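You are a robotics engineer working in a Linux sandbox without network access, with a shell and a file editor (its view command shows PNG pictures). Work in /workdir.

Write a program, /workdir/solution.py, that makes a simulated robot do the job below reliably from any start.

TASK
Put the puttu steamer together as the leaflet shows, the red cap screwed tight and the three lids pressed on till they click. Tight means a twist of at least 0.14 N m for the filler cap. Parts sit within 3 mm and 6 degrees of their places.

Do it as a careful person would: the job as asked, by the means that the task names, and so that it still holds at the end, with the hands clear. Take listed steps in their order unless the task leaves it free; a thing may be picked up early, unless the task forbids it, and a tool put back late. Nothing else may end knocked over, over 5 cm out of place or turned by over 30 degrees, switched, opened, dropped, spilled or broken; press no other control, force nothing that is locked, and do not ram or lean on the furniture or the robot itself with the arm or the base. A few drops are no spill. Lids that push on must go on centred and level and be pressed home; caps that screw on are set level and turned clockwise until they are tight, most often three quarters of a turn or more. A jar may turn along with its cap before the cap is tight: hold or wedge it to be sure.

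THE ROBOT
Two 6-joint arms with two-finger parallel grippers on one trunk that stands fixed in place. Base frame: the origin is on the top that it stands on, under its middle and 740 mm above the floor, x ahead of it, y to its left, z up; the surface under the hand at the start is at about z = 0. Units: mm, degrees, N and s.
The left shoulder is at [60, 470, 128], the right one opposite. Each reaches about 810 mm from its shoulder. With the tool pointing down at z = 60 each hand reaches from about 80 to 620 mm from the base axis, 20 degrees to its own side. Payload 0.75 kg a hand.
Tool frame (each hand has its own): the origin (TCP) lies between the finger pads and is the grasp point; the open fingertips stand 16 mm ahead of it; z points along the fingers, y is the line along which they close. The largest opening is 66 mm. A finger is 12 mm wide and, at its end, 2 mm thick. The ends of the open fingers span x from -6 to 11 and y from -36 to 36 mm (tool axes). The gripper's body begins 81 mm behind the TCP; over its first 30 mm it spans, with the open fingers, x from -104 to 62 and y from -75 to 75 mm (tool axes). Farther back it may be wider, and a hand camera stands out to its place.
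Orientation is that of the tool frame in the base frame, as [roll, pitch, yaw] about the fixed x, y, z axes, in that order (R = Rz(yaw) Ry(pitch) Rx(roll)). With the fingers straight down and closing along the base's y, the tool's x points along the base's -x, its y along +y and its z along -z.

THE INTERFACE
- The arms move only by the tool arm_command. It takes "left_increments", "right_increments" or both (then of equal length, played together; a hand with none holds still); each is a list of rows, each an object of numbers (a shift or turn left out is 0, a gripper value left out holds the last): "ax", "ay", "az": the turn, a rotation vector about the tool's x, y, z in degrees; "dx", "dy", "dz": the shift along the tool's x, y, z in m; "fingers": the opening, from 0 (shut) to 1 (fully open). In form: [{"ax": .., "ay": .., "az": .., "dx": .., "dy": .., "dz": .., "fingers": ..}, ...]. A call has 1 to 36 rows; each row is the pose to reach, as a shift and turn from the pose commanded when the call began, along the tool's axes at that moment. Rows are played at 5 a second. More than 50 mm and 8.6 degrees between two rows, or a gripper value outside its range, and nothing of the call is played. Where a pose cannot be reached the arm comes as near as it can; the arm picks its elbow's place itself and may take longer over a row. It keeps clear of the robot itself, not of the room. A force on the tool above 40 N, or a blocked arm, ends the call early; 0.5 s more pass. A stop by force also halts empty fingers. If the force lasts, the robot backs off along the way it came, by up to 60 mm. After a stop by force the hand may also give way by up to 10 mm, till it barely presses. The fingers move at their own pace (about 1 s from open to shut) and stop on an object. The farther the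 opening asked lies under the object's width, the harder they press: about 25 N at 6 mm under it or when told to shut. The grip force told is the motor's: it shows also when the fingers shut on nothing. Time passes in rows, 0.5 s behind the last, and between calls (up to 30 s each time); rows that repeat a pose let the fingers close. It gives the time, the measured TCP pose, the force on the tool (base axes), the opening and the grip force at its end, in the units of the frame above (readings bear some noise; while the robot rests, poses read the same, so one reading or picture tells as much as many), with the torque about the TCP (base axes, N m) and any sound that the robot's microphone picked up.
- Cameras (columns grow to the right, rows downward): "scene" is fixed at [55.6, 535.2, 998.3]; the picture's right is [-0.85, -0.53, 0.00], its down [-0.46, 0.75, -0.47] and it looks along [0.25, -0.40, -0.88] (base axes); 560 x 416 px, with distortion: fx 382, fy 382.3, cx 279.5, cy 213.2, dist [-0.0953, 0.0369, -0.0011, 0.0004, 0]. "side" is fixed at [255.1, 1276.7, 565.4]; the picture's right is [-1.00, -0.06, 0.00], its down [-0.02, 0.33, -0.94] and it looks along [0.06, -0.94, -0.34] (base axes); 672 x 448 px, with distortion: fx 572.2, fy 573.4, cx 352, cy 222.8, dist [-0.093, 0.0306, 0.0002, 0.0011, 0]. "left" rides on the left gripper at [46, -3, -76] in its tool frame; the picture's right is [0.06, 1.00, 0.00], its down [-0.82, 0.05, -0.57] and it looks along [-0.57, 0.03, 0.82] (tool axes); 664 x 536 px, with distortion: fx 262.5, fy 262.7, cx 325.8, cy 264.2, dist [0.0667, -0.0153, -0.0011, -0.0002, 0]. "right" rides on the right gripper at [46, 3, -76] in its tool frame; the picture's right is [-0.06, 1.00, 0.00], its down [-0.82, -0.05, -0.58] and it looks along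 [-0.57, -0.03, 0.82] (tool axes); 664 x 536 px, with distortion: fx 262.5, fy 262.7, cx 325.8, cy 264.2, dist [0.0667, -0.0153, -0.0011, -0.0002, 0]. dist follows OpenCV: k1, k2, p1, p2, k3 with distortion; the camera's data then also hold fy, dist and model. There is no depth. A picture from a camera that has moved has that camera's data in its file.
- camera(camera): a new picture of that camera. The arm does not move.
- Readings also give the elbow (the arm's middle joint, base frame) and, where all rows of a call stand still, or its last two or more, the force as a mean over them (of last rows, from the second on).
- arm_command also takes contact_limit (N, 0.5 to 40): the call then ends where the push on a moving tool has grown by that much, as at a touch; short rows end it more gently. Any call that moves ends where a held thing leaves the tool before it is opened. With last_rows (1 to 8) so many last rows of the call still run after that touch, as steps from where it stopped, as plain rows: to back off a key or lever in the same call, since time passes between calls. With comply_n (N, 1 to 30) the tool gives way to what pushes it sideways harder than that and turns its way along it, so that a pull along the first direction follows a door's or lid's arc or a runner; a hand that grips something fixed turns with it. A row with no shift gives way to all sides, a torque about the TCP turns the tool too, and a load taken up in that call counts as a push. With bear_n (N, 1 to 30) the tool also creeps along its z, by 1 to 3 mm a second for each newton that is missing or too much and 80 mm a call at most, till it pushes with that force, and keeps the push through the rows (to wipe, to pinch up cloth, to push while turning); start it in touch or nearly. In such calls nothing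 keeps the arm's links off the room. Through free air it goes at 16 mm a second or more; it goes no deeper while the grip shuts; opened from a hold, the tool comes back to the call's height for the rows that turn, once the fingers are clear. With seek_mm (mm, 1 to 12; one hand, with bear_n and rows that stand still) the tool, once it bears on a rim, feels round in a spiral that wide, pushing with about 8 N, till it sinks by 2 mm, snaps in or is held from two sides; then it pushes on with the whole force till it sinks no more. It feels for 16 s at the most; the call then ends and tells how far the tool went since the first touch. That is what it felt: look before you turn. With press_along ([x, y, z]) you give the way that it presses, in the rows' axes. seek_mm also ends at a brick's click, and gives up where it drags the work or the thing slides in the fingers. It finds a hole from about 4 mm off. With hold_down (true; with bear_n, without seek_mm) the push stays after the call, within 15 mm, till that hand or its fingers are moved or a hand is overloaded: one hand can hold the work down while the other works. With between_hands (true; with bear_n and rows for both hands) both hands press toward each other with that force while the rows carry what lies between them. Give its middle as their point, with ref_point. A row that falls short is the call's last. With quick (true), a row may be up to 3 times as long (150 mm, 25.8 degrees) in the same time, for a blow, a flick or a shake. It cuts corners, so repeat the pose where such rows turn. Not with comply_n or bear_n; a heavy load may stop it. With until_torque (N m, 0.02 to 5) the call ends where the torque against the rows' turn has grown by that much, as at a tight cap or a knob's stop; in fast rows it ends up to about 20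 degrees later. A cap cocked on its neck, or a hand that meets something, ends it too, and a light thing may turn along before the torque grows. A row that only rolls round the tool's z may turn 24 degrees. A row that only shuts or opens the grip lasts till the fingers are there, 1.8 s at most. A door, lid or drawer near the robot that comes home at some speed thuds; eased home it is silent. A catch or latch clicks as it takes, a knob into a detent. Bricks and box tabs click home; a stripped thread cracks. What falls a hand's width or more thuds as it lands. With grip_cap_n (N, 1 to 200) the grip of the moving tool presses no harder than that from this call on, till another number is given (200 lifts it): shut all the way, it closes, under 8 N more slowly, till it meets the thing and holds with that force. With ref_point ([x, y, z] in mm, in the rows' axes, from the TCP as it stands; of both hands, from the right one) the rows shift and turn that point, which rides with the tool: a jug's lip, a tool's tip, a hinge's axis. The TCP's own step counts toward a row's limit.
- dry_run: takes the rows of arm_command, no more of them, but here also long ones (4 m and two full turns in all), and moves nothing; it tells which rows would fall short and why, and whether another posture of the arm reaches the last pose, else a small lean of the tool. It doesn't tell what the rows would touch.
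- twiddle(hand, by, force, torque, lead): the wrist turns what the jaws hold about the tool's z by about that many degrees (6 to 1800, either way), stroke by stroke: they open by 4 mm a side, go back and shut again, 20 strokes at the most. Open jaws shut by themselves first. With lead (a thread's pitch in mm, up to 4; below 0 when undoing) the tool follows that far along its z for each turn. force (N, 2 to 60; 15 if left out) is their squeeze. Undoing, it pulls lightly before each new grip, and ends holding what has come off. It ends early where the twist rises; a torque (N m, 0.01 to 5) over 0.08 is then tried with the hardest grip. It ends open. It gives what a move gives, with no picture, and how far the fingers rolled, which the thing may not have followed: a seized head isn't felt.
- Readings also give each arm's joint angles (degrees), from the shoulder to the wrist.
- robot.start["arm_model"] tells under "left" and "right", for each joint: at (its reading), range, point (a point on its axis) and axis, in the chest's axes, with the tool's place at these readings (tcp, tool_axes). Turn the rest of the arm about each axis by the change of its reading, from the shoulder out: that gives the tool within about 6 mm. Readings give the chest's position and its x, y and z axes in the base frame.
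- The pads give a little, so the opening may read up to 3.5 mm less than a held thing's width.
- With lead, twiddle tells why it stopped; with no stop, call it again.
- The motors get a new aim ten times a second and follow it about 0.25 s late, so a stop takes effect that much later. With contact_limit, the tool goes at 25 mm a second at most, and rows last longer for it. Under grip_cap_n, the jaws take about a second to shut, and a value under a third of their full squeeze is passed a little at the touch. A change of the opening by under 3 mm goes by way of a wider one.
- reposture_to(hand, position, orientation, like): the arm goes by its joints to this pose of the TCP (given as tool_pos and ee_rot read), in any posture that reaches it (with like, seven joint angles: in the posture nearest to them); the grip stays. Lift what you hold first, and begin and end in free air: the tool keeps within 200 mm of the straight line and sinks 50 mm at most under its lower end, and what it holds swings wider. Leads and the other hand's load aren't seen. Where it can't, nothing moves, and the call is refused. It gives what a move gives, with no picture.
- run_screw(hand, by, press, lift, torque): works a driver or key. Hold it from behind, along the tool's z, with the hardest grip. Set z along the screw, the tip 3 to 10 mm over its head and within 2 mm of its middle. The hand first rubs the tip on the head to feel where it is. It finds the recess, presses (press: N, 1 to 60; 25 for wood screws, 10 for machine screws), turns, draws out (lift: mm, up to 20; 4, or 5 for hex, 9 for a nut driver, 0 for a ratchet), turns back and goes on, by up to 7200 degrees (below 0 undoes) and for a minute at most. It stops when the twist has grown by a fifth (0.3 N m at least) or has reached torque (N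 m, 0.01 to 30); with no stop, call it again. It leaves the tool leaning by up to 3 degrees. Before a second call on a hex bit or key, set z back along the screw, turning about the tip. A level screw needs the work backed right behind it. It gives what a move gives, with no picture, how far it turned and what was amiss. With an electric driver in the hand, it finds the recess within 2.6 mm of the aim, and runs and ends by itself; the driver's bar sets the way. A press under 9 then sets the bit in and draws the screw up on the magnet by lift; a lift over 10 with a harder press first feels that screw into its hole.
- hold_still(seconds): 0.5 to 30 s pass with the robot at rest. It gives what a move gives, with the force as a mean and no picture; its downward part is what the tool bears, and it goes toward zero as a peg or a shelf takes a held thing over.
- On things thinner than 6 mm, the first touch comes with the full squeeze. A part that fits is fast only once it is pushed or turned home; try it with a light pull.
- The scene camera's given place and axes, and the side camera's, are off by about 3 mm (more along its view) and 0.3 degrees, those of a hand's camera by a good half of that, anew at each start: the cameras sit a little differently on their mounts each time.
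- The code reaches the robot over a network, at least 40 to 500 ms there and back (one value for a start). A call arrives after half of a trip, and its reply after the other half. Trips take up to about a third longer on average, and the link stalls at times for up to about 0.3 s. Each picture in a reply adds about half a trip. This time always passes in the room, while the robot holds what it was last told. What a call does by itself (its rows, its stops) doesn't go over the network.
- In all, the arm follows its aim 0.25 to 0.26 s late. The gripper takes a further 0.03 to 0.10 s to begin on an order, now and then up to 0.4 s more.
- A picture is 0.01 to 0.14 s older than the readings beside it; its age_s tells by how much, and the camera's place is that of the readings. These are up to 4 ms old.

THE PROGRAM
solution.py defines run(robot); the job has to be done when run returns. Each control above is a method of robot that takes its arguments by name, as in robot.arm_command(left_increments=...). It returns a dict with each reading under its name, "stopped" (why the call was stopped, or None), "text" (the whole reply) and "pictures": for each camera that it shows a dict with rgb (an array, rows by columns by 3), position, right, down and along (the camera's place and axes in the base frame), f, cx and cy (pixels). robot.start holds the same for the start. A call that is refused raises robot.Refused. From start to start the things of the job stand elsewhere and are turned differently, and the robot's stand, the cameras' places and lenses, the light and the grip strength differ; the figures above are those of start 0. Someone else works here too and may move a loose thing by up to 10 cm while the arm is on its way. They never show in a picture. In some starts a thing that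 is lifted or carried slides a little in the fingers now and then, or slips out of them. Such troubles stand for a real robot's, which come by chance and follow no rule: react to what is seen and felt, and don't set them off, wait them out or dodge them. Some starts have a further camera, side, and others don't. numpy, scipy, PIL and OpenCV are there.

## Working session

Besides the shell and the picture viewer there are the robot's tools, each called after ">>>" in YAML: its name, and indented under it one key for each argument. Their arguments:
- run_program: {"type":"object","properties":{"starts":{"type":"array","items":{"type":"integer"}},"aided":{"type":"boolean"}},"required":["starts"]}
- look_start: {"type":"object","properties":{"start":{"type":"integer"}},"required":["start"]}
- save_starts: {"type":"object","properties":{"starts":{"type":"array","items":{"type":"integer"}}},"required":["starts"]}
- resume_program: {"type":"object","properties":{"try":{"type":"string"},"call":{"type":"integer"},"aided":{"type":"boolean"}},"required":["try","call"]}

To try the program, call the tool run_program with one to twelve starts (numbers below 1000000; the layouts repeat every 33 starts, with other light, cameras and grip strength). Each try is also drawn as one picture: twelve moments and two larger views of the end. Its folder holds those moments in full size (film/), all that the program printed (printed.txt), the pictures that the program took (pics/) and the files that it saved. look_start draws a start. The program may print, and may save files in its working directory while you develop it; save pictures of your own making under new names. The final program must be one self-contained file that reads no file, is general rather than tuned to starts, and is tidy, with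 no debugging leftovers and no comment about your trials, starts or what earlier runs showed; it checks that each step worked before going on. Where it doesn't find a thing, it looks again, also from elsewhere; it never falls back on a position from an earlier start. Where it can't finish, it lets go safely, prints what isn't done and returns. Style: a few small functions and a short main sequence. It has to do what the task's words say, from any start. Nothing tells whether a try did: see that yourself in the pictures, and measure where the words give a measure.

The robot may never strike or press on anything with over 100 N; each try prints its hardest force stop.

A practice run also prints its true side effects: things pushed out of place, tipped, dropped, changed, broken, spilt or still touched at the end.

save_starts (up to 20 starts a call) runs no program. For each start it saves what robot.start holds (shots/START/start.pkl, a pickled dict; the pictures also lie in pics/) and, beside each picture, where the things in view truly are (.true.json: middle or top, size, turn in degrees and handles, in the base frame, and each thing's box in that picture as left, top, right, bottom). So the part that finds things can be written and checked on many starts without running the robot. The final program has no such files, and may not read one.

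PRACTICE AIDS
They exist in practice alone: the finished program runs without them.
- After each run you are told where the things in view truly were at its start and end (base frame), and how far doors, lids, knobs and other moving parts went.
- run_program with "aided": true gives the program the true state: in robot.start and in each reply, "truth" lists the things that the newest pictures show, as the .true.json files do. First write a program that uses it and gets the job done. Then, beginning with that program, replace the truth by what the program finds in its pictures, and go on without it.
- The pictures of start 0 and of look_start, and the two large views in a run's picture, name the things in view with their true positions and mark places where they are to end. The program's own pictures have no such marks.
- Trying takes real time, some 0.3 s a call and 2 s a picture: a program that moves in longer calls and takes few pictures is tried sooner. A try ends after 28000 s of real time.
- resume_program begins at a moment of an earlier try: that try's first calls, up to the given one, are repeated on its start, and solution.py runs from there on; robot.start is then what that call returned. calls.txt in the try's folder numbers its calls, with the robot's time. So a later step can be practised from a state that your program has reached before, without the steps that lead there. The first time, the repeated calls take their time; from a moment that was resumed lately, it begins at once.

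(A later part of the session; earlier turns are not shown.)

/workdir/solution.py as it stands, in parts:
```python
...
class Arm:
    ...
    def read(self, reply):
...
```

```bash
cd /workdir; cat src/e_find.py src/f_plan.py
```

```text
# ---------------------------------------------------------------- finding the parts

HANDLE_BARS = np.array([(x, y, 61.) for x in (123, -123) for y in (-15, -5, 5, 15)])


def nearest(views, point, count=5):
    return sorted(views, key=lambda view: norm((view.pose[:3, 3] - point) * [1.5, 1.5, 1]))[:count]


def best_views(bench, views, point, count=5):
    return nearest([view for view in views if view.shows(point[None], bench.parts)[0]], point, count)


def slide_to_edges(bench, views, shape, rest, yaw, spot):
    """The place at which a part, resting and turned so, covers a spot and best meets the views' edges."""
    tilt, height = rest
    reach = max(shape.radius, shape.height / 2 * np.sin(tilt * DEG))
    along, across = np.meshgrid(np.arange(-reach, reach + 1, 3), np.arange(-shape.radius, shape.radius + 1, 3))
    places = bench.ground(apply(shift(*spot) @ turn('z', yaw), np.c_[along.ravel(), across.ravel(), 0 * along.ravel()]))
    part = shape.resting(spot, rest, yaw)
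    score = 0
    for view in views:
        points, normals = outline(part, view, bench.beside(part), 6)
        score = score + (edge_fit(view, view.project(points + (places - spot)[:, None]), normals, 2) - CHANCE).sum(1)
    return score.max(), shape.resting(places[score.argmax()], rest, yaw)


def identify(bench, views, shapes, spot):
    """How surely a part of one of these shapes covers a spot, and that part."""
    views, found = best_views(bench, views, spot + 20 * UP), [(0, 0, None)]
    tipped = 45 if abs(bench.on_board(spot[None])[0]) < 70 else 0
    for least, most in ((0, tipped), (46, 180)) if views else ():
        guesses = []
        for shape, rest in [(shape, rest) for shape in shapes for rest in shape.rests if least <= rest[0] <= most]:
            count = 1 if rest[0] % 180 == 0 else int(8 + shape.height / 4)
            slid = [slide_to_edges(bench, views, shape, rest, k * 2 * np.pi / count, spot) for k in range(count)]
            guesses += sorted(slid, key=lambda guess: -guess[0])[:2]
        for _, part in sorted(guesses, key=lambda guess: -guess[0])[:4]:
            score = bench.locate(part, views, 3, least=0)
            size = sum(len(outline(part, view)[0]) for view in views)
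            found.append(((score - CHANCE - .02 * (part.tilt > 6 * DEG)) * np.sqrt(size), score, part))
            dbg('guess', spot, part, score, found[-1][0])
        if CAP not in shapes and any(score > SURE + .1 for _, score, _ in found):
            break
    return max(found, key=lambda guess: guess[0])[1:]


def bare_share(views, points, pot):
    """How often the views show bare ground at these points."""
    return np.concatenate([sample(view.classes()[..., 1], view.project(points))[view.shows(points, [pot])] for view in views]).mean()


def find_pot(bench, views):
    """Finds the pot where it was, or else on the widest covered patch; of three turns that suit its nozzles, the handles decide."""
    known = bench.pot
    bench.parts = known.riders if known else []
    if known and bench.locate(known, best_views(bench, views, known.middle + 190 * UP, 6), 7, least=LIKELY):
        return known
    room = ndimage.gaussian_filter(cover(bench, views)[0], 50 / GRID_STEP)
    spot = GRID[np.unravel_index(room.argmax(), room.shape)]
    bench.parts = []
    views = best_views(bench, views, spot + 100 * UP, 6)
    pots = [Part(POT, shift(*spot) @ turn('z', yaw * DEG)) for yaw in range(0, 180, 15)]
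    scores = [bench.locate(pot, views, 10, least=0) for pot in pots]
    dbg('pots', spot, np.array(scores) * 100)
    if max(scores) < LIKELY:
        raise Trouble('the pot is not to be seen')
    pot = pots[np.argmax(scores)]
    poses = pot.pose @ turn('z', np.array([0, 120, 240]) * DEG)
    if known:
        known.move(poses[(poses[:, :3, 0] @ known.pose[:3, 0]).argmax()])
        return known
    return Part(POT, min(poses, key=lambda pose: bare_share(views, apply(pose, HANDLE_BARS), pot)))


def shown(bench, views, part, least):
    """Tells whether the views show a part on the steamer, and corrects its pose; None if they do not show its place."""
    views = nearest([view for view in views if len(outline(part, view, bench.beside(part))[0]) > 15], part.middle)
    return bench.locate(part, views, 2.5, 4 if part.shape is TUBE else 1, least) if views else None


def check_seats(bench, views):
    """Forgets the parts that are no longer in their seats."""
    for seat in bench.seats:
        if seat.part and (seat.shape is TUBE or not seat.home):
            if all(shown(bench, views, part, .5) == 0 for part in (seat.part, *seat.part.riders) if part is seat.part or part.shape is LID):
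                seat.part = None
    bench.parts = [bench.pot, *bench.pot.riders]


def search_seats(bench, views):
    """Looks for missing parts in the empty seats, into which they may have fallen."""
    for seat in bench.seats:
        part = Part(seat.shape, seat.pose(HANDLING[seat.shape].seat + 1))
        if seat.shape in bench.missing and not seat.part and shown(bench, views, part, LIKELY):
            seat.part = part
            bench.parts.append(part)


def cover(bench, views):
    """For each grid cell, how surely something stands on it, something red, and something of coir."""
    _, covered, red, coir = np.max([bench.shares(views, height) for height in (5, 20)], 0)
    covered = np.maximum(covered, np.minimum(bench.shares(views, TUBE.height)[1], 2.5 * covered))
    free = bench.distances(GRID + 36 * UP, bench.parts) > 22
    return covered * free * (GRID[..., 0] > bench.near + 15) * (GRID[..., 1] < bench.left - 15), red, coir


def find_parts(bench, views):
    """Finds the pot and the parts, on it and on the table."""
    bench.pot = find_pot(bench, views)
    bench.parts = [bench.pot, *bench.pot.riders]
    check_seats(bench, views)
    search_table(bench, views)
    search_seats(bench, views)


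def blot_out(covered, cells, part):
    """Takes the cells that a known part covers off the map."""
    near = norm(cells - part.middle, axis=-1) < 190
    covered[near] *= np.min([distance_to(part, cells[near] + z * UP) for z in (3, 20, 50)], 0) > 12


def search_table(bench, views):
    """Tries the covered spots one after the other, until all parts are found."""
    cells, scores = bench.ground(GRID), {}
    covered, red, coir = cover(bench, views)
    for part in bench.parts + [Part(HANDLES, bench.pot.pose)]:
        blot_out(covered, cells, part)
    if CAP in bench.missing:
        covered = np.maximum(covered, red * (cells[..., 2] > BOARD_TOP))
    for _ in range(45):
        sure = [part.shape for part in bench.parts if scores.get(part, 1) > SURE]
        missing = [shape for shape, count in WANTED.items() if sure.count(shape) < count]
        peaks = ndimage.gaussian_filter(covered ** 2, 2)
        peak = np.unravel_index(peaks.argmax(), peaks.shape)
        if not missing or peaks[peak] < .04:
            break
        around = norm(cells - cells[peak], axis=-1) < 20
        family = [CAP] if red[around].max() > .6 else [COIR] if coir[around].max() > .7 else [TUBE, SIEVE, LID]
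        score, part = identify(bench, views, [shape for shape in family if shape in missing], cells[peak])
        dbg('spot', cells[peak], peaks[peak], red[around].max(), coir[around].max(), part, score)
        covered[around] = 0
        if score > LIKELY and all(distance_to(other, part.middle[None])[0] > 5 for other in bench.parts):
            scores[part] = score
            bench.parts.append(part)
            blot_out(covered, cells, part)
    for part in sorted(scores, key=scores.get):
        if sum(other.shape is part.shape for other in bench.parts) > WANTED[part.shape]:
            bench.parts.remove(part)
# ---------------------------------------------------------------- choosing grips

@dataclass
class Handling:
    """How a kind of part is held and fitted. Heights are those of its foot, in the frame of what it goes onto."""
    holds: tuple        # height on its axis, its width there, how far ahead of the TCP that lies, least and greatest lean
    entry: float        # where it first touches
    seat: float         # where it belongs
    drops: tuple        # heights above its seat from which it may be let go
    room: float         # how far the fingers open to let it go there
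    stages: tuple = ()  # ways to put it down on the way to standing it up: tilt in degrees, height of its middle


HANDLING = {CAP: Handling(((13, 30, 9, 0, 60), (9.5, 30, 10, 70, 140)), 94, 85, (0,), 9, ((90, 15),)),
            TUBE: Handling(((100, 50.5, 4, 0, 60), (80, 50.5, 4, 0, 70), (62, 50.5, 4, 40, 140)), 100, 82.5, (0,), 22, ((92, 28),)),
            SIEVE: Handling(((82, 11.5, 10, 0, 50), (42, 3, 10, 50, 140)), 125, 17.5, (20, 30, 40, 50, 60), 6, ((100, 13),)),
            COIR: Handling(((24, 60, 6, 0, 60), (20, 60, 6, 70, 140)), 125, 36, (0, 15, 30, 45, 60, 70), 22, ((90, 30),)),
            LID: Handling(((24, 17, 10, 0, 60), (7, 57.5, 10, 70, 140)), 125, 113, (0,), 22, ((35, 29), (140, 17)))}
SPINS = turn('z', np.arange(0, 360, 10) * DEG)
PAD_MIDDLE = 2.5
HOVER, LIFT = 20., 45.
ROOM_TO_TAKE = 22.
EXTRA_MOVE = 3.
STRETCHED = 44 * DEG     # an elbow straighter than this leaves little reach in hand
TIGHT, FIRM = .28, .34      # N m at the wrist, of which its own friction takes up to 0.1


@dataclass(eq=False)
class Grip:
    """A way to hold a part: the tool's pose in the part's frame, and the part's width between the fingers."""
    shape: Shape
    tool: np.ndarray
    width: float

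    @property
    def lean(self):
        return np.arctan2(-self.tool[2, 0], -self.tool[2, 2])

    @cached_property
    def standoff(self):
        """How far the hand draws back to be clear of the part."""
        return 45 - part_spheres(Part(self.shape, inv(self.tool)))[:, 2].min()

    def opening(self, room):
        return min(self.width + room, FULL_OPENING)


def grips(shape):
    return [Grip(shape, shift(z=height) @ leaning(0, side * lean * DEG) @ shift(-PAD_MIDDLE, 0, -reach), width)
            for height, width, reach, least, most in HANDLING[shape].holds
            for lean in range(least, most + 1, 10) for side in (1, -1) if lean or side > 0]


def held_grip(arm):
    return Grip(arm.load.part.shape, inv(arm.load.pose), arm.load.width)


def strain(bench, arm, grip, poses, rise, room, skip=()):
    """How awkward it is to take or leave a part at poses, with a way up by rise; infinite where it cannot be done."""
    tools, wide = poses @ grip.tool, grip.opening(room)
    steps = [(tools, wide), (tools @ shift(z=-grip.standoff / 2), wide), (tools @ shift(z=-grip.standoff), wide),
             (shift(z=rise / 2) @ tools, grip.width), (shift(z=rise) @ tools, grip.width)]
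    postures = [arm.solve(tools) for tools, _ in steps]
    q = np.array(postures)
    slack = np.minimum(q - JOINT_LOW, JOINT_HIGH - q) / (np.array([20, 12, 30, 40, 25, 25]) * DEG)
    awkward = (np.maximum(1 - slack, 0) ** 2).sum(-1) * 2 + (q[..., 3] / 1.5) ** 2 + (q[..., 5] / 4) ** 2
    brink = np.maximum(1 - 3 * slack.min((0, -1)), (STRETCHED - q[..., 2].min(0)) / (STRETCHED - JOINT_LOW[2]))
    cost = (1 + tools[..., 2, 2]) * 2 + awkward.mean(0) + 20 * np.maximum(brink, 0) ** 2
    above_table = apply(tools, hand_spheres(wide)[:, :3])[..., 2].min(-1) > -3
    cost = np.where((brink < 1) & (np.abs(q - q[0]) < 1).all((0, -1)) & above_table, cost, np.inf)
    for q, (_, opening) in zip(postures, steps):
        possible = np.isfinite(cost)
        if possible.any():
            gaps = bench.gaps(arm, q[possible], hand_spheres(opening), skip)
            tight, least = np.maximum(1 - gaps / 14, 0) ** 2, gaps.min(-1)
            crowded = tight[:, :56].mean(-1) * 3 + tight[:, 56:].max(-1) * 2 + np.maximum(1.5 - least, 0) ** 2
            cost[possible] += np.where(least > -3, crowded, np.inf)
    return cost


def rise_from(poses):
    """How far a part is lifted at first: from the steamer, till it is over the tubes."""
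    return np.where(poses[..., 2, 3] > 110, np.maximum(228 - poses[..., 2, 3], 30), LIFT)


def taking(bench, arm, grip, part, poses):
    """The strain of taking the part from poses, or of setting it down there, for each spin."""
    poses = poses[..., None, :, :] @ SPINS
    return strain(bench, arm, grip, poses, rise_from(poses), ROOM_TO_TAKE, [part])


def fitting(bench, arm, grip, seat, skip=()):
    """The strain of fitting a part into its seat, for each height of letting go and each spin."""
    handling = HANDLING[seat.shape]
    drops = np.array(handling.drops)[:, None]
    poses, rise = seat.pose(handling.seat + drops) @ SPINS, handling.entry + HOVER - handling.seat - drops
    slant = (grip.lean / {CAP: .25, SIEVE: .5}.get(seat.shape, .6)) ** 2 * (1 if grip.lean > 0 else 3)
    return strain(bench, arm, grip, poses, rise, handling.room, skip) + (drops / 40) ** 2 + slant + (grip.width != handling.holds[0][1]) * 1e3


def resting_places(bench, part, stages):
    """Poses at free, flat spots where the part could be set down for another grip."""
    shape, spots = part.shape, bench.ground(GRID[80:210:7, 100:434:7].reshape(-1, 3))
    room = bench.distances(spots + 90 * UP, [part])
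    for other in bench.parts:
        if other is not part:
            room = np.minimum(room, distance_to(other, spots + 15 * UP))
    room = np.where(np.abs(bench.on_board(spots)) > shape.radius + 12, room, 0)
    wish = np.minimum(room, 85) - np.abs(spots[:, 1]) / 15 - np.abs(spots[:, 0] - 280) / 15
    poses = []
    for _ in range(8):
        best = np.where(room > shape.radius + 22, wish, -np.inf).argmax()
        if room[best] <= shape.radius + 22:
            break
        poses.append(shift(*spots[best]))
        for stage, yaw in itertools.product(stages, np.arange(0, 360, 30) * DEG):
            pose = shape.resting(spots[best], stage, yaw).pose
            axis = apply(pose, np.outer([0, .5, 1], UP * shape.height))
            flat = bench.on_board(axis) * np.sign(bench.on_board(spots[best])) > 12
            if flat.all() and (bench.distances(axis * [1, 1, 0] + 50 * UP, [part]) > 35).all():
                poses.append(pose)
        room[norm(spots - spots[best], axis=1) < 80] = 0
    return np.array(poses).reshape(-1, 4, 4)


def plan(bench, part, seat, staged):
    """The easiest way of a part to a seat: its cost, the first arm and grip, and where that grip sets it down, if not there."""
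    options = [(arm, grip) for arm in bench.arms for grip in grips(part.shape) if abs(grip.lean) < part.tilt + 75 * DEG]
    doubt = np.array([1.5 * bench.tries[arm, part.shape, grip.lean] for arm, grip in options])
    take = np.array([taking(bench, arm, grip, part, part.pose).min() for arm, grip in options]) + doubt
    finish = np.array([fitting(bench, arm, grip, seat, [part]).min() for arm, grip in options])
    ways = [(cost, *option, None) for cost, option in zip(take + finish, options)]
    if staged:
        rests = resting_places(bench, part, HANDLING[part.shape].stages if part.tilt > 45 * DEG else ())
        rest = np.array([taking(bench, arm, grip, part, rests).min(-1) for arm, grip in options])
        onward = np.full(len(rests), np.inf)
        for _ in range(3):
            onward = (rest + (doubt + np.minimum(finish, (rest + onward).min(1, initial=np.inf)))[:, None]).min(0) + EXTRA_MOVE
        ways += [(take[i] + rest[i, k] + onward[k], *options[i], rests[k]) for i, k in np.ndindex(rest.shape)]
    return min(ways, key=lambda way: way[0])
```

```bash
cd /workdir; cat src/g_skills.py src/h_main.py
```

```text
# ---------------------------------------------------------------- taking and setting down

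def grasp(bench, arm, part, grip, spin, room, guide=None):
    """Brings the open hand to a part by its sight, or by that of a guide on which it rides, and shuts it."""
    def tool(back=0.):
        return part.pose @ spin @ grip.tool @ shift(z=-back)

    bench.travel(arm, arm.solve(tool(grip.standoff)), FULL_OPENING)
    views = [bench.look(arm)]
    score = bench.locate(guide or part, views, 7)
    if score:
        arm.glide(tool(grip.standoff - 25))
    if not score or not bench.locate(guide or part, views + [bench.look(arm)], 2, least=.68 * score):
        raise Trouble(f'the {part.shape.name} is not where it was')
    arm.fingers(grip.opening(room))
    for _ in range(3):
        if abs((inv(tool()) @ arm.tool)[1, 3]) > 1:
            arm.glide(tool(grip.standoff - 25), 4)
    dbg('lined', untwist(inv(tool()) @ arm.tool))
    for back, step, push in ((12, 7, None), (0, 4, 0)):
        arm.glide(tool(back), step, push=push)
        dbg('at grip', untwist(inv(tool(back)) @ arm.tool))
        if norm((inv(tool(back)) @ arm.tool)[:3, 3]) > 9:
            raise Trouble(f'the hand does not get to the {part.shape.name}')
    arm.fingers(0)
    dbg('shut', arm.opening, arm.reply[arm.side + '_finger_force'], arm.force)
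    if not grip.width - 4.5 < arm.opening < grip.width + 2:
        raise Trouble(f'the {part.shape.name} was missed')
    pose = inv(arm.tool) @ part.pose
    pose = twist(np.r_[0, 0, 0, np.cross(pose[:3, 2], unit(pose[:3, 2] * [1, 0, 1]))]) @ pose
    pose[1, 3] = 0
    arm.load, arm.clicked = Load(part, grip.width, pose, pose, arm.tool), False
    bench.parts.remove(part)


def let_go(bench, arm, room, fall=0.):
    """Opens the fingers and draws the hand back; gives the part."""
    arm.press(0)
    part, grip, way = arm.load.part, held_grip(arm), arm.tool
    part.move(way @ arm.load.pose @ shift(z=-fall))
    arm.load = None
    bench.parts.append(part)
    arm.fingers(grip.opening(room))
    dbg('opened', untwist(inv(way) @ arm.tool), arm.force)
    arm.draw_back(way @ shift(z=-grip.standoff))
    arm.fingers(FULL_OPENING)
    return part


def lower_to_table(bench, arm, pose):
    tool = pose @ inv(arm.load.pose)
    arm.glide(shift(z=8) @ tool, 12)
    arm.glide(shift(z=-4) @ tool, 3, push=0)
    dbg('set down', untwist(inv(tool) @ arm.tool), arm.force)
    part = let_go(bench, arm, ROOM_TO_TAKE)
    if not bench.locate(part, [bench.look(arm)], 7, least=LIKELY):
        raise Trouble(f'the {part.shape.name} did not stay where it was put')


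def pick(bench, arm, part, grip):
    """Lifts a part; if it slides in the fingers, it is put back for a new grip."""
    grasp(bench, arm, part, grip, SPINS[taking(bench, arm, grip, part, part.pose).argmin()], ROOM_TO_TAKE)
    gripped, pose = arm.load.pose, arm.tool @ arm.load.pose
    arm.glide(shift(z=rise_from(pose)) @ arm.tool, 12)
    bench.look(arm)
    if norm((arm.load.pose @ inv(gripped))[:3, 3]) > 7 and pose[2, 3] < 110:
        dbg('sliding')
        lower_to_table(bench, arm, pose)


def set_down(bench, arm, poses):
    """Sets the held part down at the handiest of these poses; upright and away from the pot, if it can."""
    near_pot = norm(poses[:, :2, 3] - bench.pot.pose[:2, 3], axis=1) < 240
    cost = taking(bench, arm, held_grip(arm), None, poses) + (2 * (poses[:, 2, 2] < .9) + 4 * near_pot)[:, None]
    if not np.isfinite(cost).any():
        raise Trouble(f'there is no place to put the {arm.load.part.shape.name}')
    place, spin = np.unravel_index(cost.argmin(), cost.shape)
    pose = poses[place] @ SPINS[spin]
    bench.travel(arm, arm.solve(shift(z=LIFT) @ pose @ inv(arm.load.pose)))
    bench.look(arm)
    lower_to_table(bench, arm, pose)


def put_back(bench, arm):
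    """Leaves the held part where it was taken, however it now sits in the fingers."""
    bench.travel(arm, arm.solve(shift(z=LIFT) @ arm.load.origin))
    with suppress(Trouble):
        arm.glide(shift(z=2) @ arm.load.origin, 5)
    if arm.load:
        let_go(bench, arm, ROOM_TO_TAKE)


def pushing(bench, part, way, length):
    """The room, the arm and the tool poses of the freest way for shut fingers to push a lying part so far."""
    line = bench.ground(part.middle + way * (np.array([-40, -40, length - 10]) - part.shape.height / 2)[:, None])
    options = [(-np.inf, None, None)]
    for lean, heading, arm in itertools.product(np.arange(-30, 31, 10) * DEG, np.arange(4) * 90 * DEG, bench.arms):
        tool = leaning(np.arctan2(way[1], way[0]) + heading, lean) @ shift(z=-16)
        tools = shift(*(line + np.outer([80, 11, 11], UP)).T) @ tool
        postures = arm.solve(np.r_[tools, between(tools[1], tools[2], [.3, .6])])
        if within_limits(postures, 5 * DEG).all() and np.ptp(postures, axis=0).max() < 1.5:
            room = bench.gaps(arm, postures, hand_spheres(0), [part]).min()
            options.append((min(room, 10) - abs(lean) - abs(np.cos(heading)), arm, tools))
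    return max(options, key=lambda option: option[0])


def shove(bench, part, seat, cost):
    """Pushes a lying part along its length to where it is easier to take, if there is such a place; tells whether it did."""
    pose, along, best = part.pose, unit(part.pose[:3, 2] * [1, 1, 0]), None
    for length, way in itertools.product((35, 55, 80), (along, -along)):
        room, arm, tools = pushing(bench, part, way, length)
        part.pose = shift(*way * length) @ pose
        skin = part_spheres(part)[:, :3]
        free = bench.distances(skin + 5 * UP, [part]).min() > -4 and skin[:, 0].min() > bench.near + 20
        if room > 0 and free and (then := plan(bench, part, seat, True)[0] + EXTRA_MOVE + length / 30) < cost:
            cost, best = then, (arm, tools, way, part.pose)
        part.pose = pose
    dbg('== shove', part, cost, best and best[3][:3, 3] - pose[:3, 3])
    if best:
        arm, (above, behind, end), way, goal = best
        bench.travel(arm, arm.solve(above), 0)
        arm.glide(behind, 10)
        arm.glide(end, 4)
        part.pose = goal
        arm.glide(shift(*-25 * way) @ end, 10)
        arm.glide(shift(*80 * UP - 25 * way) @ end, 10)
        arm.fingers(FULL_OPENING)
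        bench.locate(part, [bench.look(arm)], 10)
    return bool(best)


# ---------------------------------------------------------------- fitting

def look_at(bench, arm, near, pose, radius):
    """Takes a view from that tool pose, close to near, from which the camera sees most of a circle."""
    angles = np.arange(24) * 15 * DEG
    circle = apply(pose, radius * np.c_[np.cos(angles), np.sin(angles), 0 * angles])
    side, spheres = near[:3, 1], riding_spheres(arm)
    steps = [back * np.cross(UP, side) + across * side + up * UP
             for back in (-20, 0, 30, 60) for across in (-65, -35, 35, 65) for up in (5, 40)]

    def merit(step):
        tool = shift(*step) @ near
        posture = arm.solve(tool)
        if not within_limits(posture, 8 * DEG) or bench.gaps(arm, posture[None], spheres).min() < 8:
            return -np.inf
        return arm.view.imagined(tool).shows(circle, bench.parts).mean() - norm(step) / 300

    bench.travel(arm, arm.solve(shift(*max([0 * UP] + steps, key=merit)) @ near))
    return bench.look(arm)


def line_up(bench, arm, seat):
    """Brings the held part close over its seat; gives the height to let it go from and the tool pose for a height."""
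    handling, cost = HANDLING[seat.shape], fitting(bench, arm, held_grip(arm), seat)
    drop, spin = np.unravel_index(cost.argmin(), cost.shape)
    dbg('fitting', cost.min(), handling.drops[drop], spin)
    if not np.isfinite(cost).any():
        raise Trouble(f'the {seat.shape.name} sits badly in the fingers')

    def tool(height):
        return seat.pose(height) @ SPINS[spin] @ inv(arm.load.pose)

    views = [look_at(bench, arm, tool(handling.entry + HOVER), seat.pose(handling.entry + 1), .8 * seat.shape.radius)]
    if not bench.locate(seat.base, views, 7, least=.5):
        raise Trouble(f'the {seat.base.shape.name} is not where it was')
    bench.travel(arm, arm.solve(tool(handling.entry + HOVER)))
    bench.locate(seat.base, views + [bench.look(arm)], 2)
    return handling.drops[drop], tool


def enter(bench, arm, seat, tool):
    """Lowers the held part over the edge of its base.

    Where it catches, its height there tells how far the camera has misjudged its distance.
    """
    def offset():
        return seat.offset(arm.tool @ arm.load.pose) - entry * UP

    entry, aside = HANDLING[seat.shape].entry, np.zeros(3)
    for trust in (1, .5, 1.5, 0, 0):
        for height in (9, 6, 4):
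            arm.glide(shift(*aside) @ tool(entry + height), 4)
            dbg('over', offset(), arm.force)
            if height < 9 and norm((offset() - aside @ seat.base.pose[:3, :3])[:2]) < .7:
                break
        arm.glide(shift(*aside[:2]) @ tool(entry - 11), 3, push=0)
        dbg('entered', offset(), arm.force)
        sight = seat.pose(entry)[:3, 3] - bench.look(arm).pose[:3, 3]
        if offset()[2] < -5:
            return
        aside = sight * np.clip(offset()[2], -4, 5) / sight[2] * trust + rng.normal(size=3) * [1, 1, 0] * (.7 if trust else 1.5)
        arm.glide(shift(z=14) @ arm.tool, 6)
        bench.locate(seat.base, [bench.look(arm)], 1)
    raise Trouble(f'the {seat.shape.name} does not go on')


def bring_home(bench, arm, seat, tool, drop=0):
    """Takes an entered part down to its seat, lets it go and looks whether it is home."""
    handling, seat.part = HANDLING[seat.shape], arm.load.part
    if seat.shape is LID:
        for push in (10, 16, 24):
            if not arm.clicked:
                arm.glide(tool(handling.seat), 3, push=push)
                dbg('down', push, seat.offset(arm.tool @ arm.load.pose), arm.force)
        if not arm.clicked:
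            seat.part = None
            raise Trouble('the lid does not click')
    else:
        arm.glide(tool(handling.seat + (drop or -3)), 8, push=0)
        dbg('down', seat.offset(arm.tool @ arm.load.pose), arm.force)
    let_go(bench, arm, handling.room, drop)
    seat.fast = seat.shape is LID
    if seat.shape is COIR:
        view = look_at(bench, arm, arm.tool, seat.part.pose @ shift(z=COIR.height + 1), COIR.radius + 1)
        bench.locate(seat.base, [view], 2)
    else:
        view = bench.look(arm)
    seen = bench.locate(seat.part, [view], 2, 4 if seat.shape is TUBE else 1)
    dbg('result', seat.offset(seat.part.pose), seat.part.tilt / DEG, seen)
    if seat.shape in (TUBE, COIR) and not seen:
        seat.part = None
        raise Trouble(f'the {seat.shape.name} is not to be seen in its place')


def insert(bench, arm, seat):
    """Lowers the held part onto or into its base and leaves it there."""
    drop, tool = line_up(bench, arm, seat)
    enter(bench, arm, seat, tool)
    bring_home(bench, arm, seat, tool, drop)


def settle(bench, seat):
    """Takes hold of a part that sits high or askew, and pushes it home."""
    part, handling = seat.part, HANDLING[seat.shape]
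    poses = np.array([part.pose, seat.pose(handling.seat + (30 if seat.shape is COIR else 0))])[:, None] @ SPINS
    options = [(arm, grip) for arm in bench.arms for grip in grips(part.shape) if abs(grip.lean) < 65 * DEG]
    cost = np.array([strain(bench, arm, grip, poses, 0, handling.room, [part]).sum(0) for arm, grip in options])
    option, spin = np.unravel_index(cost.argmin(), cost.shape)
    arm, grip = options[option]
    dbg('== settle', seat.shape.name, seat.offset(part.pose), part.tilt / DEG, arm.side, grip.lean / DEG, cost.min())
    if not np.isfinite(cost).any():
        raise Trouble(f'the {seat.shape.name} cannot be pushed home')
    grasp(bench, arm, part, grip, SPINS[spin], handling.room, seat.base if seat.shape is COIR else None)
    turned = inv(seat.pose(0)) @ arm.tool @ arm.load.pose
    upright = turn('z', np.arctan2(turned[1, 0], turned[0, 0]))
    bring_home(bench, arm, seat, lambda height: seat.pose(height) @ upright @ inv(arm.load.pose))


def stroke(bench, arm, grip, cap):
    """The spins of the longest clockwise turn that an arm can give the cap in one grip."""
    spins = turn('z', np.arange(0, -720, -5) * DEG)
    tools = cap.pose @ spins @ grip.tool
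    postures = arm.solve(tools)
    free = within_limits(postures, 7 * DEG) & within_limits(arm.solve(tools @ shift(z=-grip.standoff)), 4 * DEG)
    free[free] = bench.gaps(arm, postures[free], hand_spheres(grip.opening(HANDLING[CAP].room)), [cap]).min(1, initial=9) > 0
    runs, _ = ndimage.label(free)
    return spins[free & (runs == np.bincount(runs, free).argmax())][:64]


def wrench(arm, about):
    """Bears down on the cap, which holds the pot fast, and turns it degree by degree; tells whether it is tight."""
    arm.press(10)
    step, twists = inv(arm.tool) @ about @ turn('z', -DEG) @ inv(about) @ arm.tool, [0]
    while len(twists) < 16 and max(twists) < FIRM:
        arm.send([step] * 2)
        twists.append(-arm.torque @ arm.tool[:3, 2])
        dbg('step', untwist(arm.tool), arm.force, arm.torque * 100, [(t['yaw']) for t in arm.reply.get('truth', []) if t['name'] in ('filler cap', 'puttu steamer')])
    return max(twists) > FIRM or sorted(twists)[-3] > TIGHT


def tighten(bench, seat):
    """Gives the cap on the neck one more turn, as far as the wrist goes or till it is tight."""
    cap = seat.part
    centred = [Grip(CAP, grip.tool @ shift(PAD_MIDDLE), grip.width) for grip in grips(CAP) if abs(grip.lean) < 35 * DEG]
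    options = [(arm, grip, stroke(bench, arm, grip, cap)) for arm in bench.arms for grip in centred]
    arm, grip, spins = max(options, key=lambda option: len(option[2]) * np.cos(2.5 * option[1].lean))
    dbg('== stroke', arm.side, grip.lean / DEG, len(spins))
    if len(spins) < 6:
        raise Trouble('the cap cannot be reached')
    grasp(bench, arm, cap, grip, spins[0], HANDLING[CAP].room)
    about = shift(*(arm.tool @ arm.load.pose)[:3, 3])
    way = arm.solve(about @ (inv(spins[0]) @ spins[1:]) @ inv(about) @ arm.tool)
    seat.fast = bool(arm.follow(way, push=6, until_torque=.1)) and wrench(arm, about)
    dbg('turned', seat.offset(arm.tool @ arm.load.pose), arm.force, arm.torque * 100, seat.fast)
    let_go(bench, arm, HANDLING[CAP].room)
    seat.base.pose[:2, 3] = cap.pose[:2, 3]
    cap.pose = seat.pose(HANDLING[CAP].seat)
    bench.locate(seat.base, [bench.look(arm)], 3, yaw=6)


def fill(bench, seat):
    """Brings the handiest of the loose parts into a seat, or a step nearer to it."""
    loose = bench.loose(seat.shape)
    if not loose:
        raise Trouble(f'a {seat.shape.name} is missing')
    ways = [(*plan(bench, part, seat, False), part) for part in loose]
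    if min(way[0] for way in ways) > 2 * EXTRA_MOVE:
        ways = [(*plan(bench, part, seat, True), part) for part in loose]
    cost, arm, grip, rest, part = min(ways, key=lambda way: way[0])
    dbg('==', seat.shape.name, part.middle, part.tilt / DEG, arm.side, grip.lean / DEG, grip.tool[2, 3], cost, rest is not None and Part(part.shape, rest))
    if cost > 20 and np.sin(part.tilt) > .9 and shove(bench, part, seat, cost):
        return
    if cost > 500:
        raise Trouble(f'no {seat.shape.name} can be brought to its place')
    bench.tries[arm, part.shape, grip.lean] += 1
    pick(bench, arm, part, grip)
    if arm.load:
        insert(bench, arm, seat) if rest is None else set_down(bench, arm, rest[None])
    bench.tries[arm, part.shape, grip.lean] -= 1
# ---------------------------------------------------------------- the job

def put_aside(bench, arm):
    """Sets down what a hand holds: at a free place, or else where it was taken."""
    with suppress(Trouble):
        arm.draw_back(shift(z=np.clip(260 - (arm.tool @ arm.load.pose)[2, 3], 1, 60)) @ arm.tool)
        if arm.load.seen:
            set_down(bench, arm, resting_places(bench, arm.load.part, HANDLING[arm.load.part.shape].stages))
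    if arm.load:
        put_back(bench, arm)


def clear_hands(bench):
    """Empties both hands and takes them up and away from wherever a step has left them."""
    for arm in sorted(bench.arms, key=lambda arm: arm.tool[2, 3]):
        if arm.load and arm.load.part in bench.pot.riders:
            let_go(bench, arm, HANDLING[arm.load.part.shape].room)
        elif arm.load:
            put_aside(bench, arm)
        elif bench.pot and (arm.opening < FULL_OPENING - 4 or bench.gaps(arm, arm.joints[None], riding_spheres(arm)).min() < 8):
            arm.fingers(arm.opening + 8)
            arm.draw_back(arm.tool @ shift(z=-50))
        arm.fingers(FULL_OPENING)
        bench.park(arm)


def take_stock(bench):
    """Looks over the whole table and finds the parts; looks again from elsewhere if some are missing."""
    for _ in range(2):
        views = [view for arm in bench.arms for view in bench.survey(arm)]
        if not bench.pot:
            bench.boards = calibrate(bench.arms, views)
            bench.measure_room(views)
        find_parts(bench, views)
        dbg('== stock', [shape.name for shape in bench.missing], [(seat.shape.name, seat.home) for seat in bench.seats if seat.part])
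        if not bench.missing:
            break


def assemble(bench):
    """Works through the seats in the leaflet's order, the one farthest from the loose parts first."""
    for _ in range(60):
        seats = [seat for seat in bench.seats if not seat.home]
        if not seats:
            return
        supply = np.mean([part.middle for part in bench.loose(seats[0].shape) or [bench.pot]], 0)
        seat = max((seat for seat in seats if seat.shape is seats[0].shape),
                   key=lambda seat: (seat.part is not None, norm(seat.pose(0)[:3, 3] - supply)))
        step = fill if not seat.part else tighten if seat.shape is CAP else settle
        step(bench, seat)
    raise Trouble('there is no headway')


def finish(bench):
    """Leaves the hands empty and clear, and tells what is not done."""
    for _ in range(3):
        try:
            clear_hands(bench)
            break
        except Exception as trouble:
            print('While finishing:', trouble)
    done = Counter(seat.shape for seat in bench.seats if seat.home) if bench.pot else Counter()
    left = [f'{count - done[shape]} x {shape.name}' for shape, count in WANTED.items() if done[shape] < count]
    print('Not done: ' + ', '.join(left) if left else 'The steamer is put together.')


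def run(robot):
    bench = Bench(robot)
    for _ in range(20):
        try:
            clear_hands(bench)
            take_stock(bench)
            assemble(bench)
            break
        except Exception as trouble:
            print('Looking again:', trouble)
            dbg('== TROUBLE', str(trouble), '' if isinstance(trouble, Trouble) else repr(_tb.format_exc()[-900:]))
    finish(bench)
```

```bash
cd /workdir; cat dev/build.py; python3 dev/build.py; grep -c dbg solution.py; grep -n "truth\|_tb\|pickle\|open(" solution.py | head; python3 -c "import ast;ast.parse(open('solution.py').read());import solution;print('ok')"; python3 -m pyflakes solution.py 2>&1 | head; wc solution.py; ls runs | tail -8; df -h /workdir | tail -1
```

```text
import sys,glob,re
parts=[open(f).read() for f in sorted(glob.glob('/workdir/src/*.py'))]
txt='\n\n'.join(parts)
open('/workdir/dev/lib.py','w').write(txt+'\ndef dbg(*a): pass\n')
if len(sys.argv)>1:
    if sys.argv[1]=='lib': sys.exit()
    if 'def run(' in txt: txt=txt.replace('def run(','def main_run(')
    txt+=open('/workdir/dev/harness.py').read()+''.join(open(f).read() for f in sys.argv[1:])
else:
    txt=re.sub(r'(?m)^\s*dbg\(.*\n','',txt)
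compile(txt,'solution.py','exec')
open('/workdir/solution.py','w').write(txt)
0
ok
python3.13: No module named pyflakes
 1522  9811 75501 solution.py
017_start49
017_start51
018_start33
018_start45
018_start50
018_start52
018_start53
018_start54
/dev/vda        252G  7.2G   75G   9% /
```

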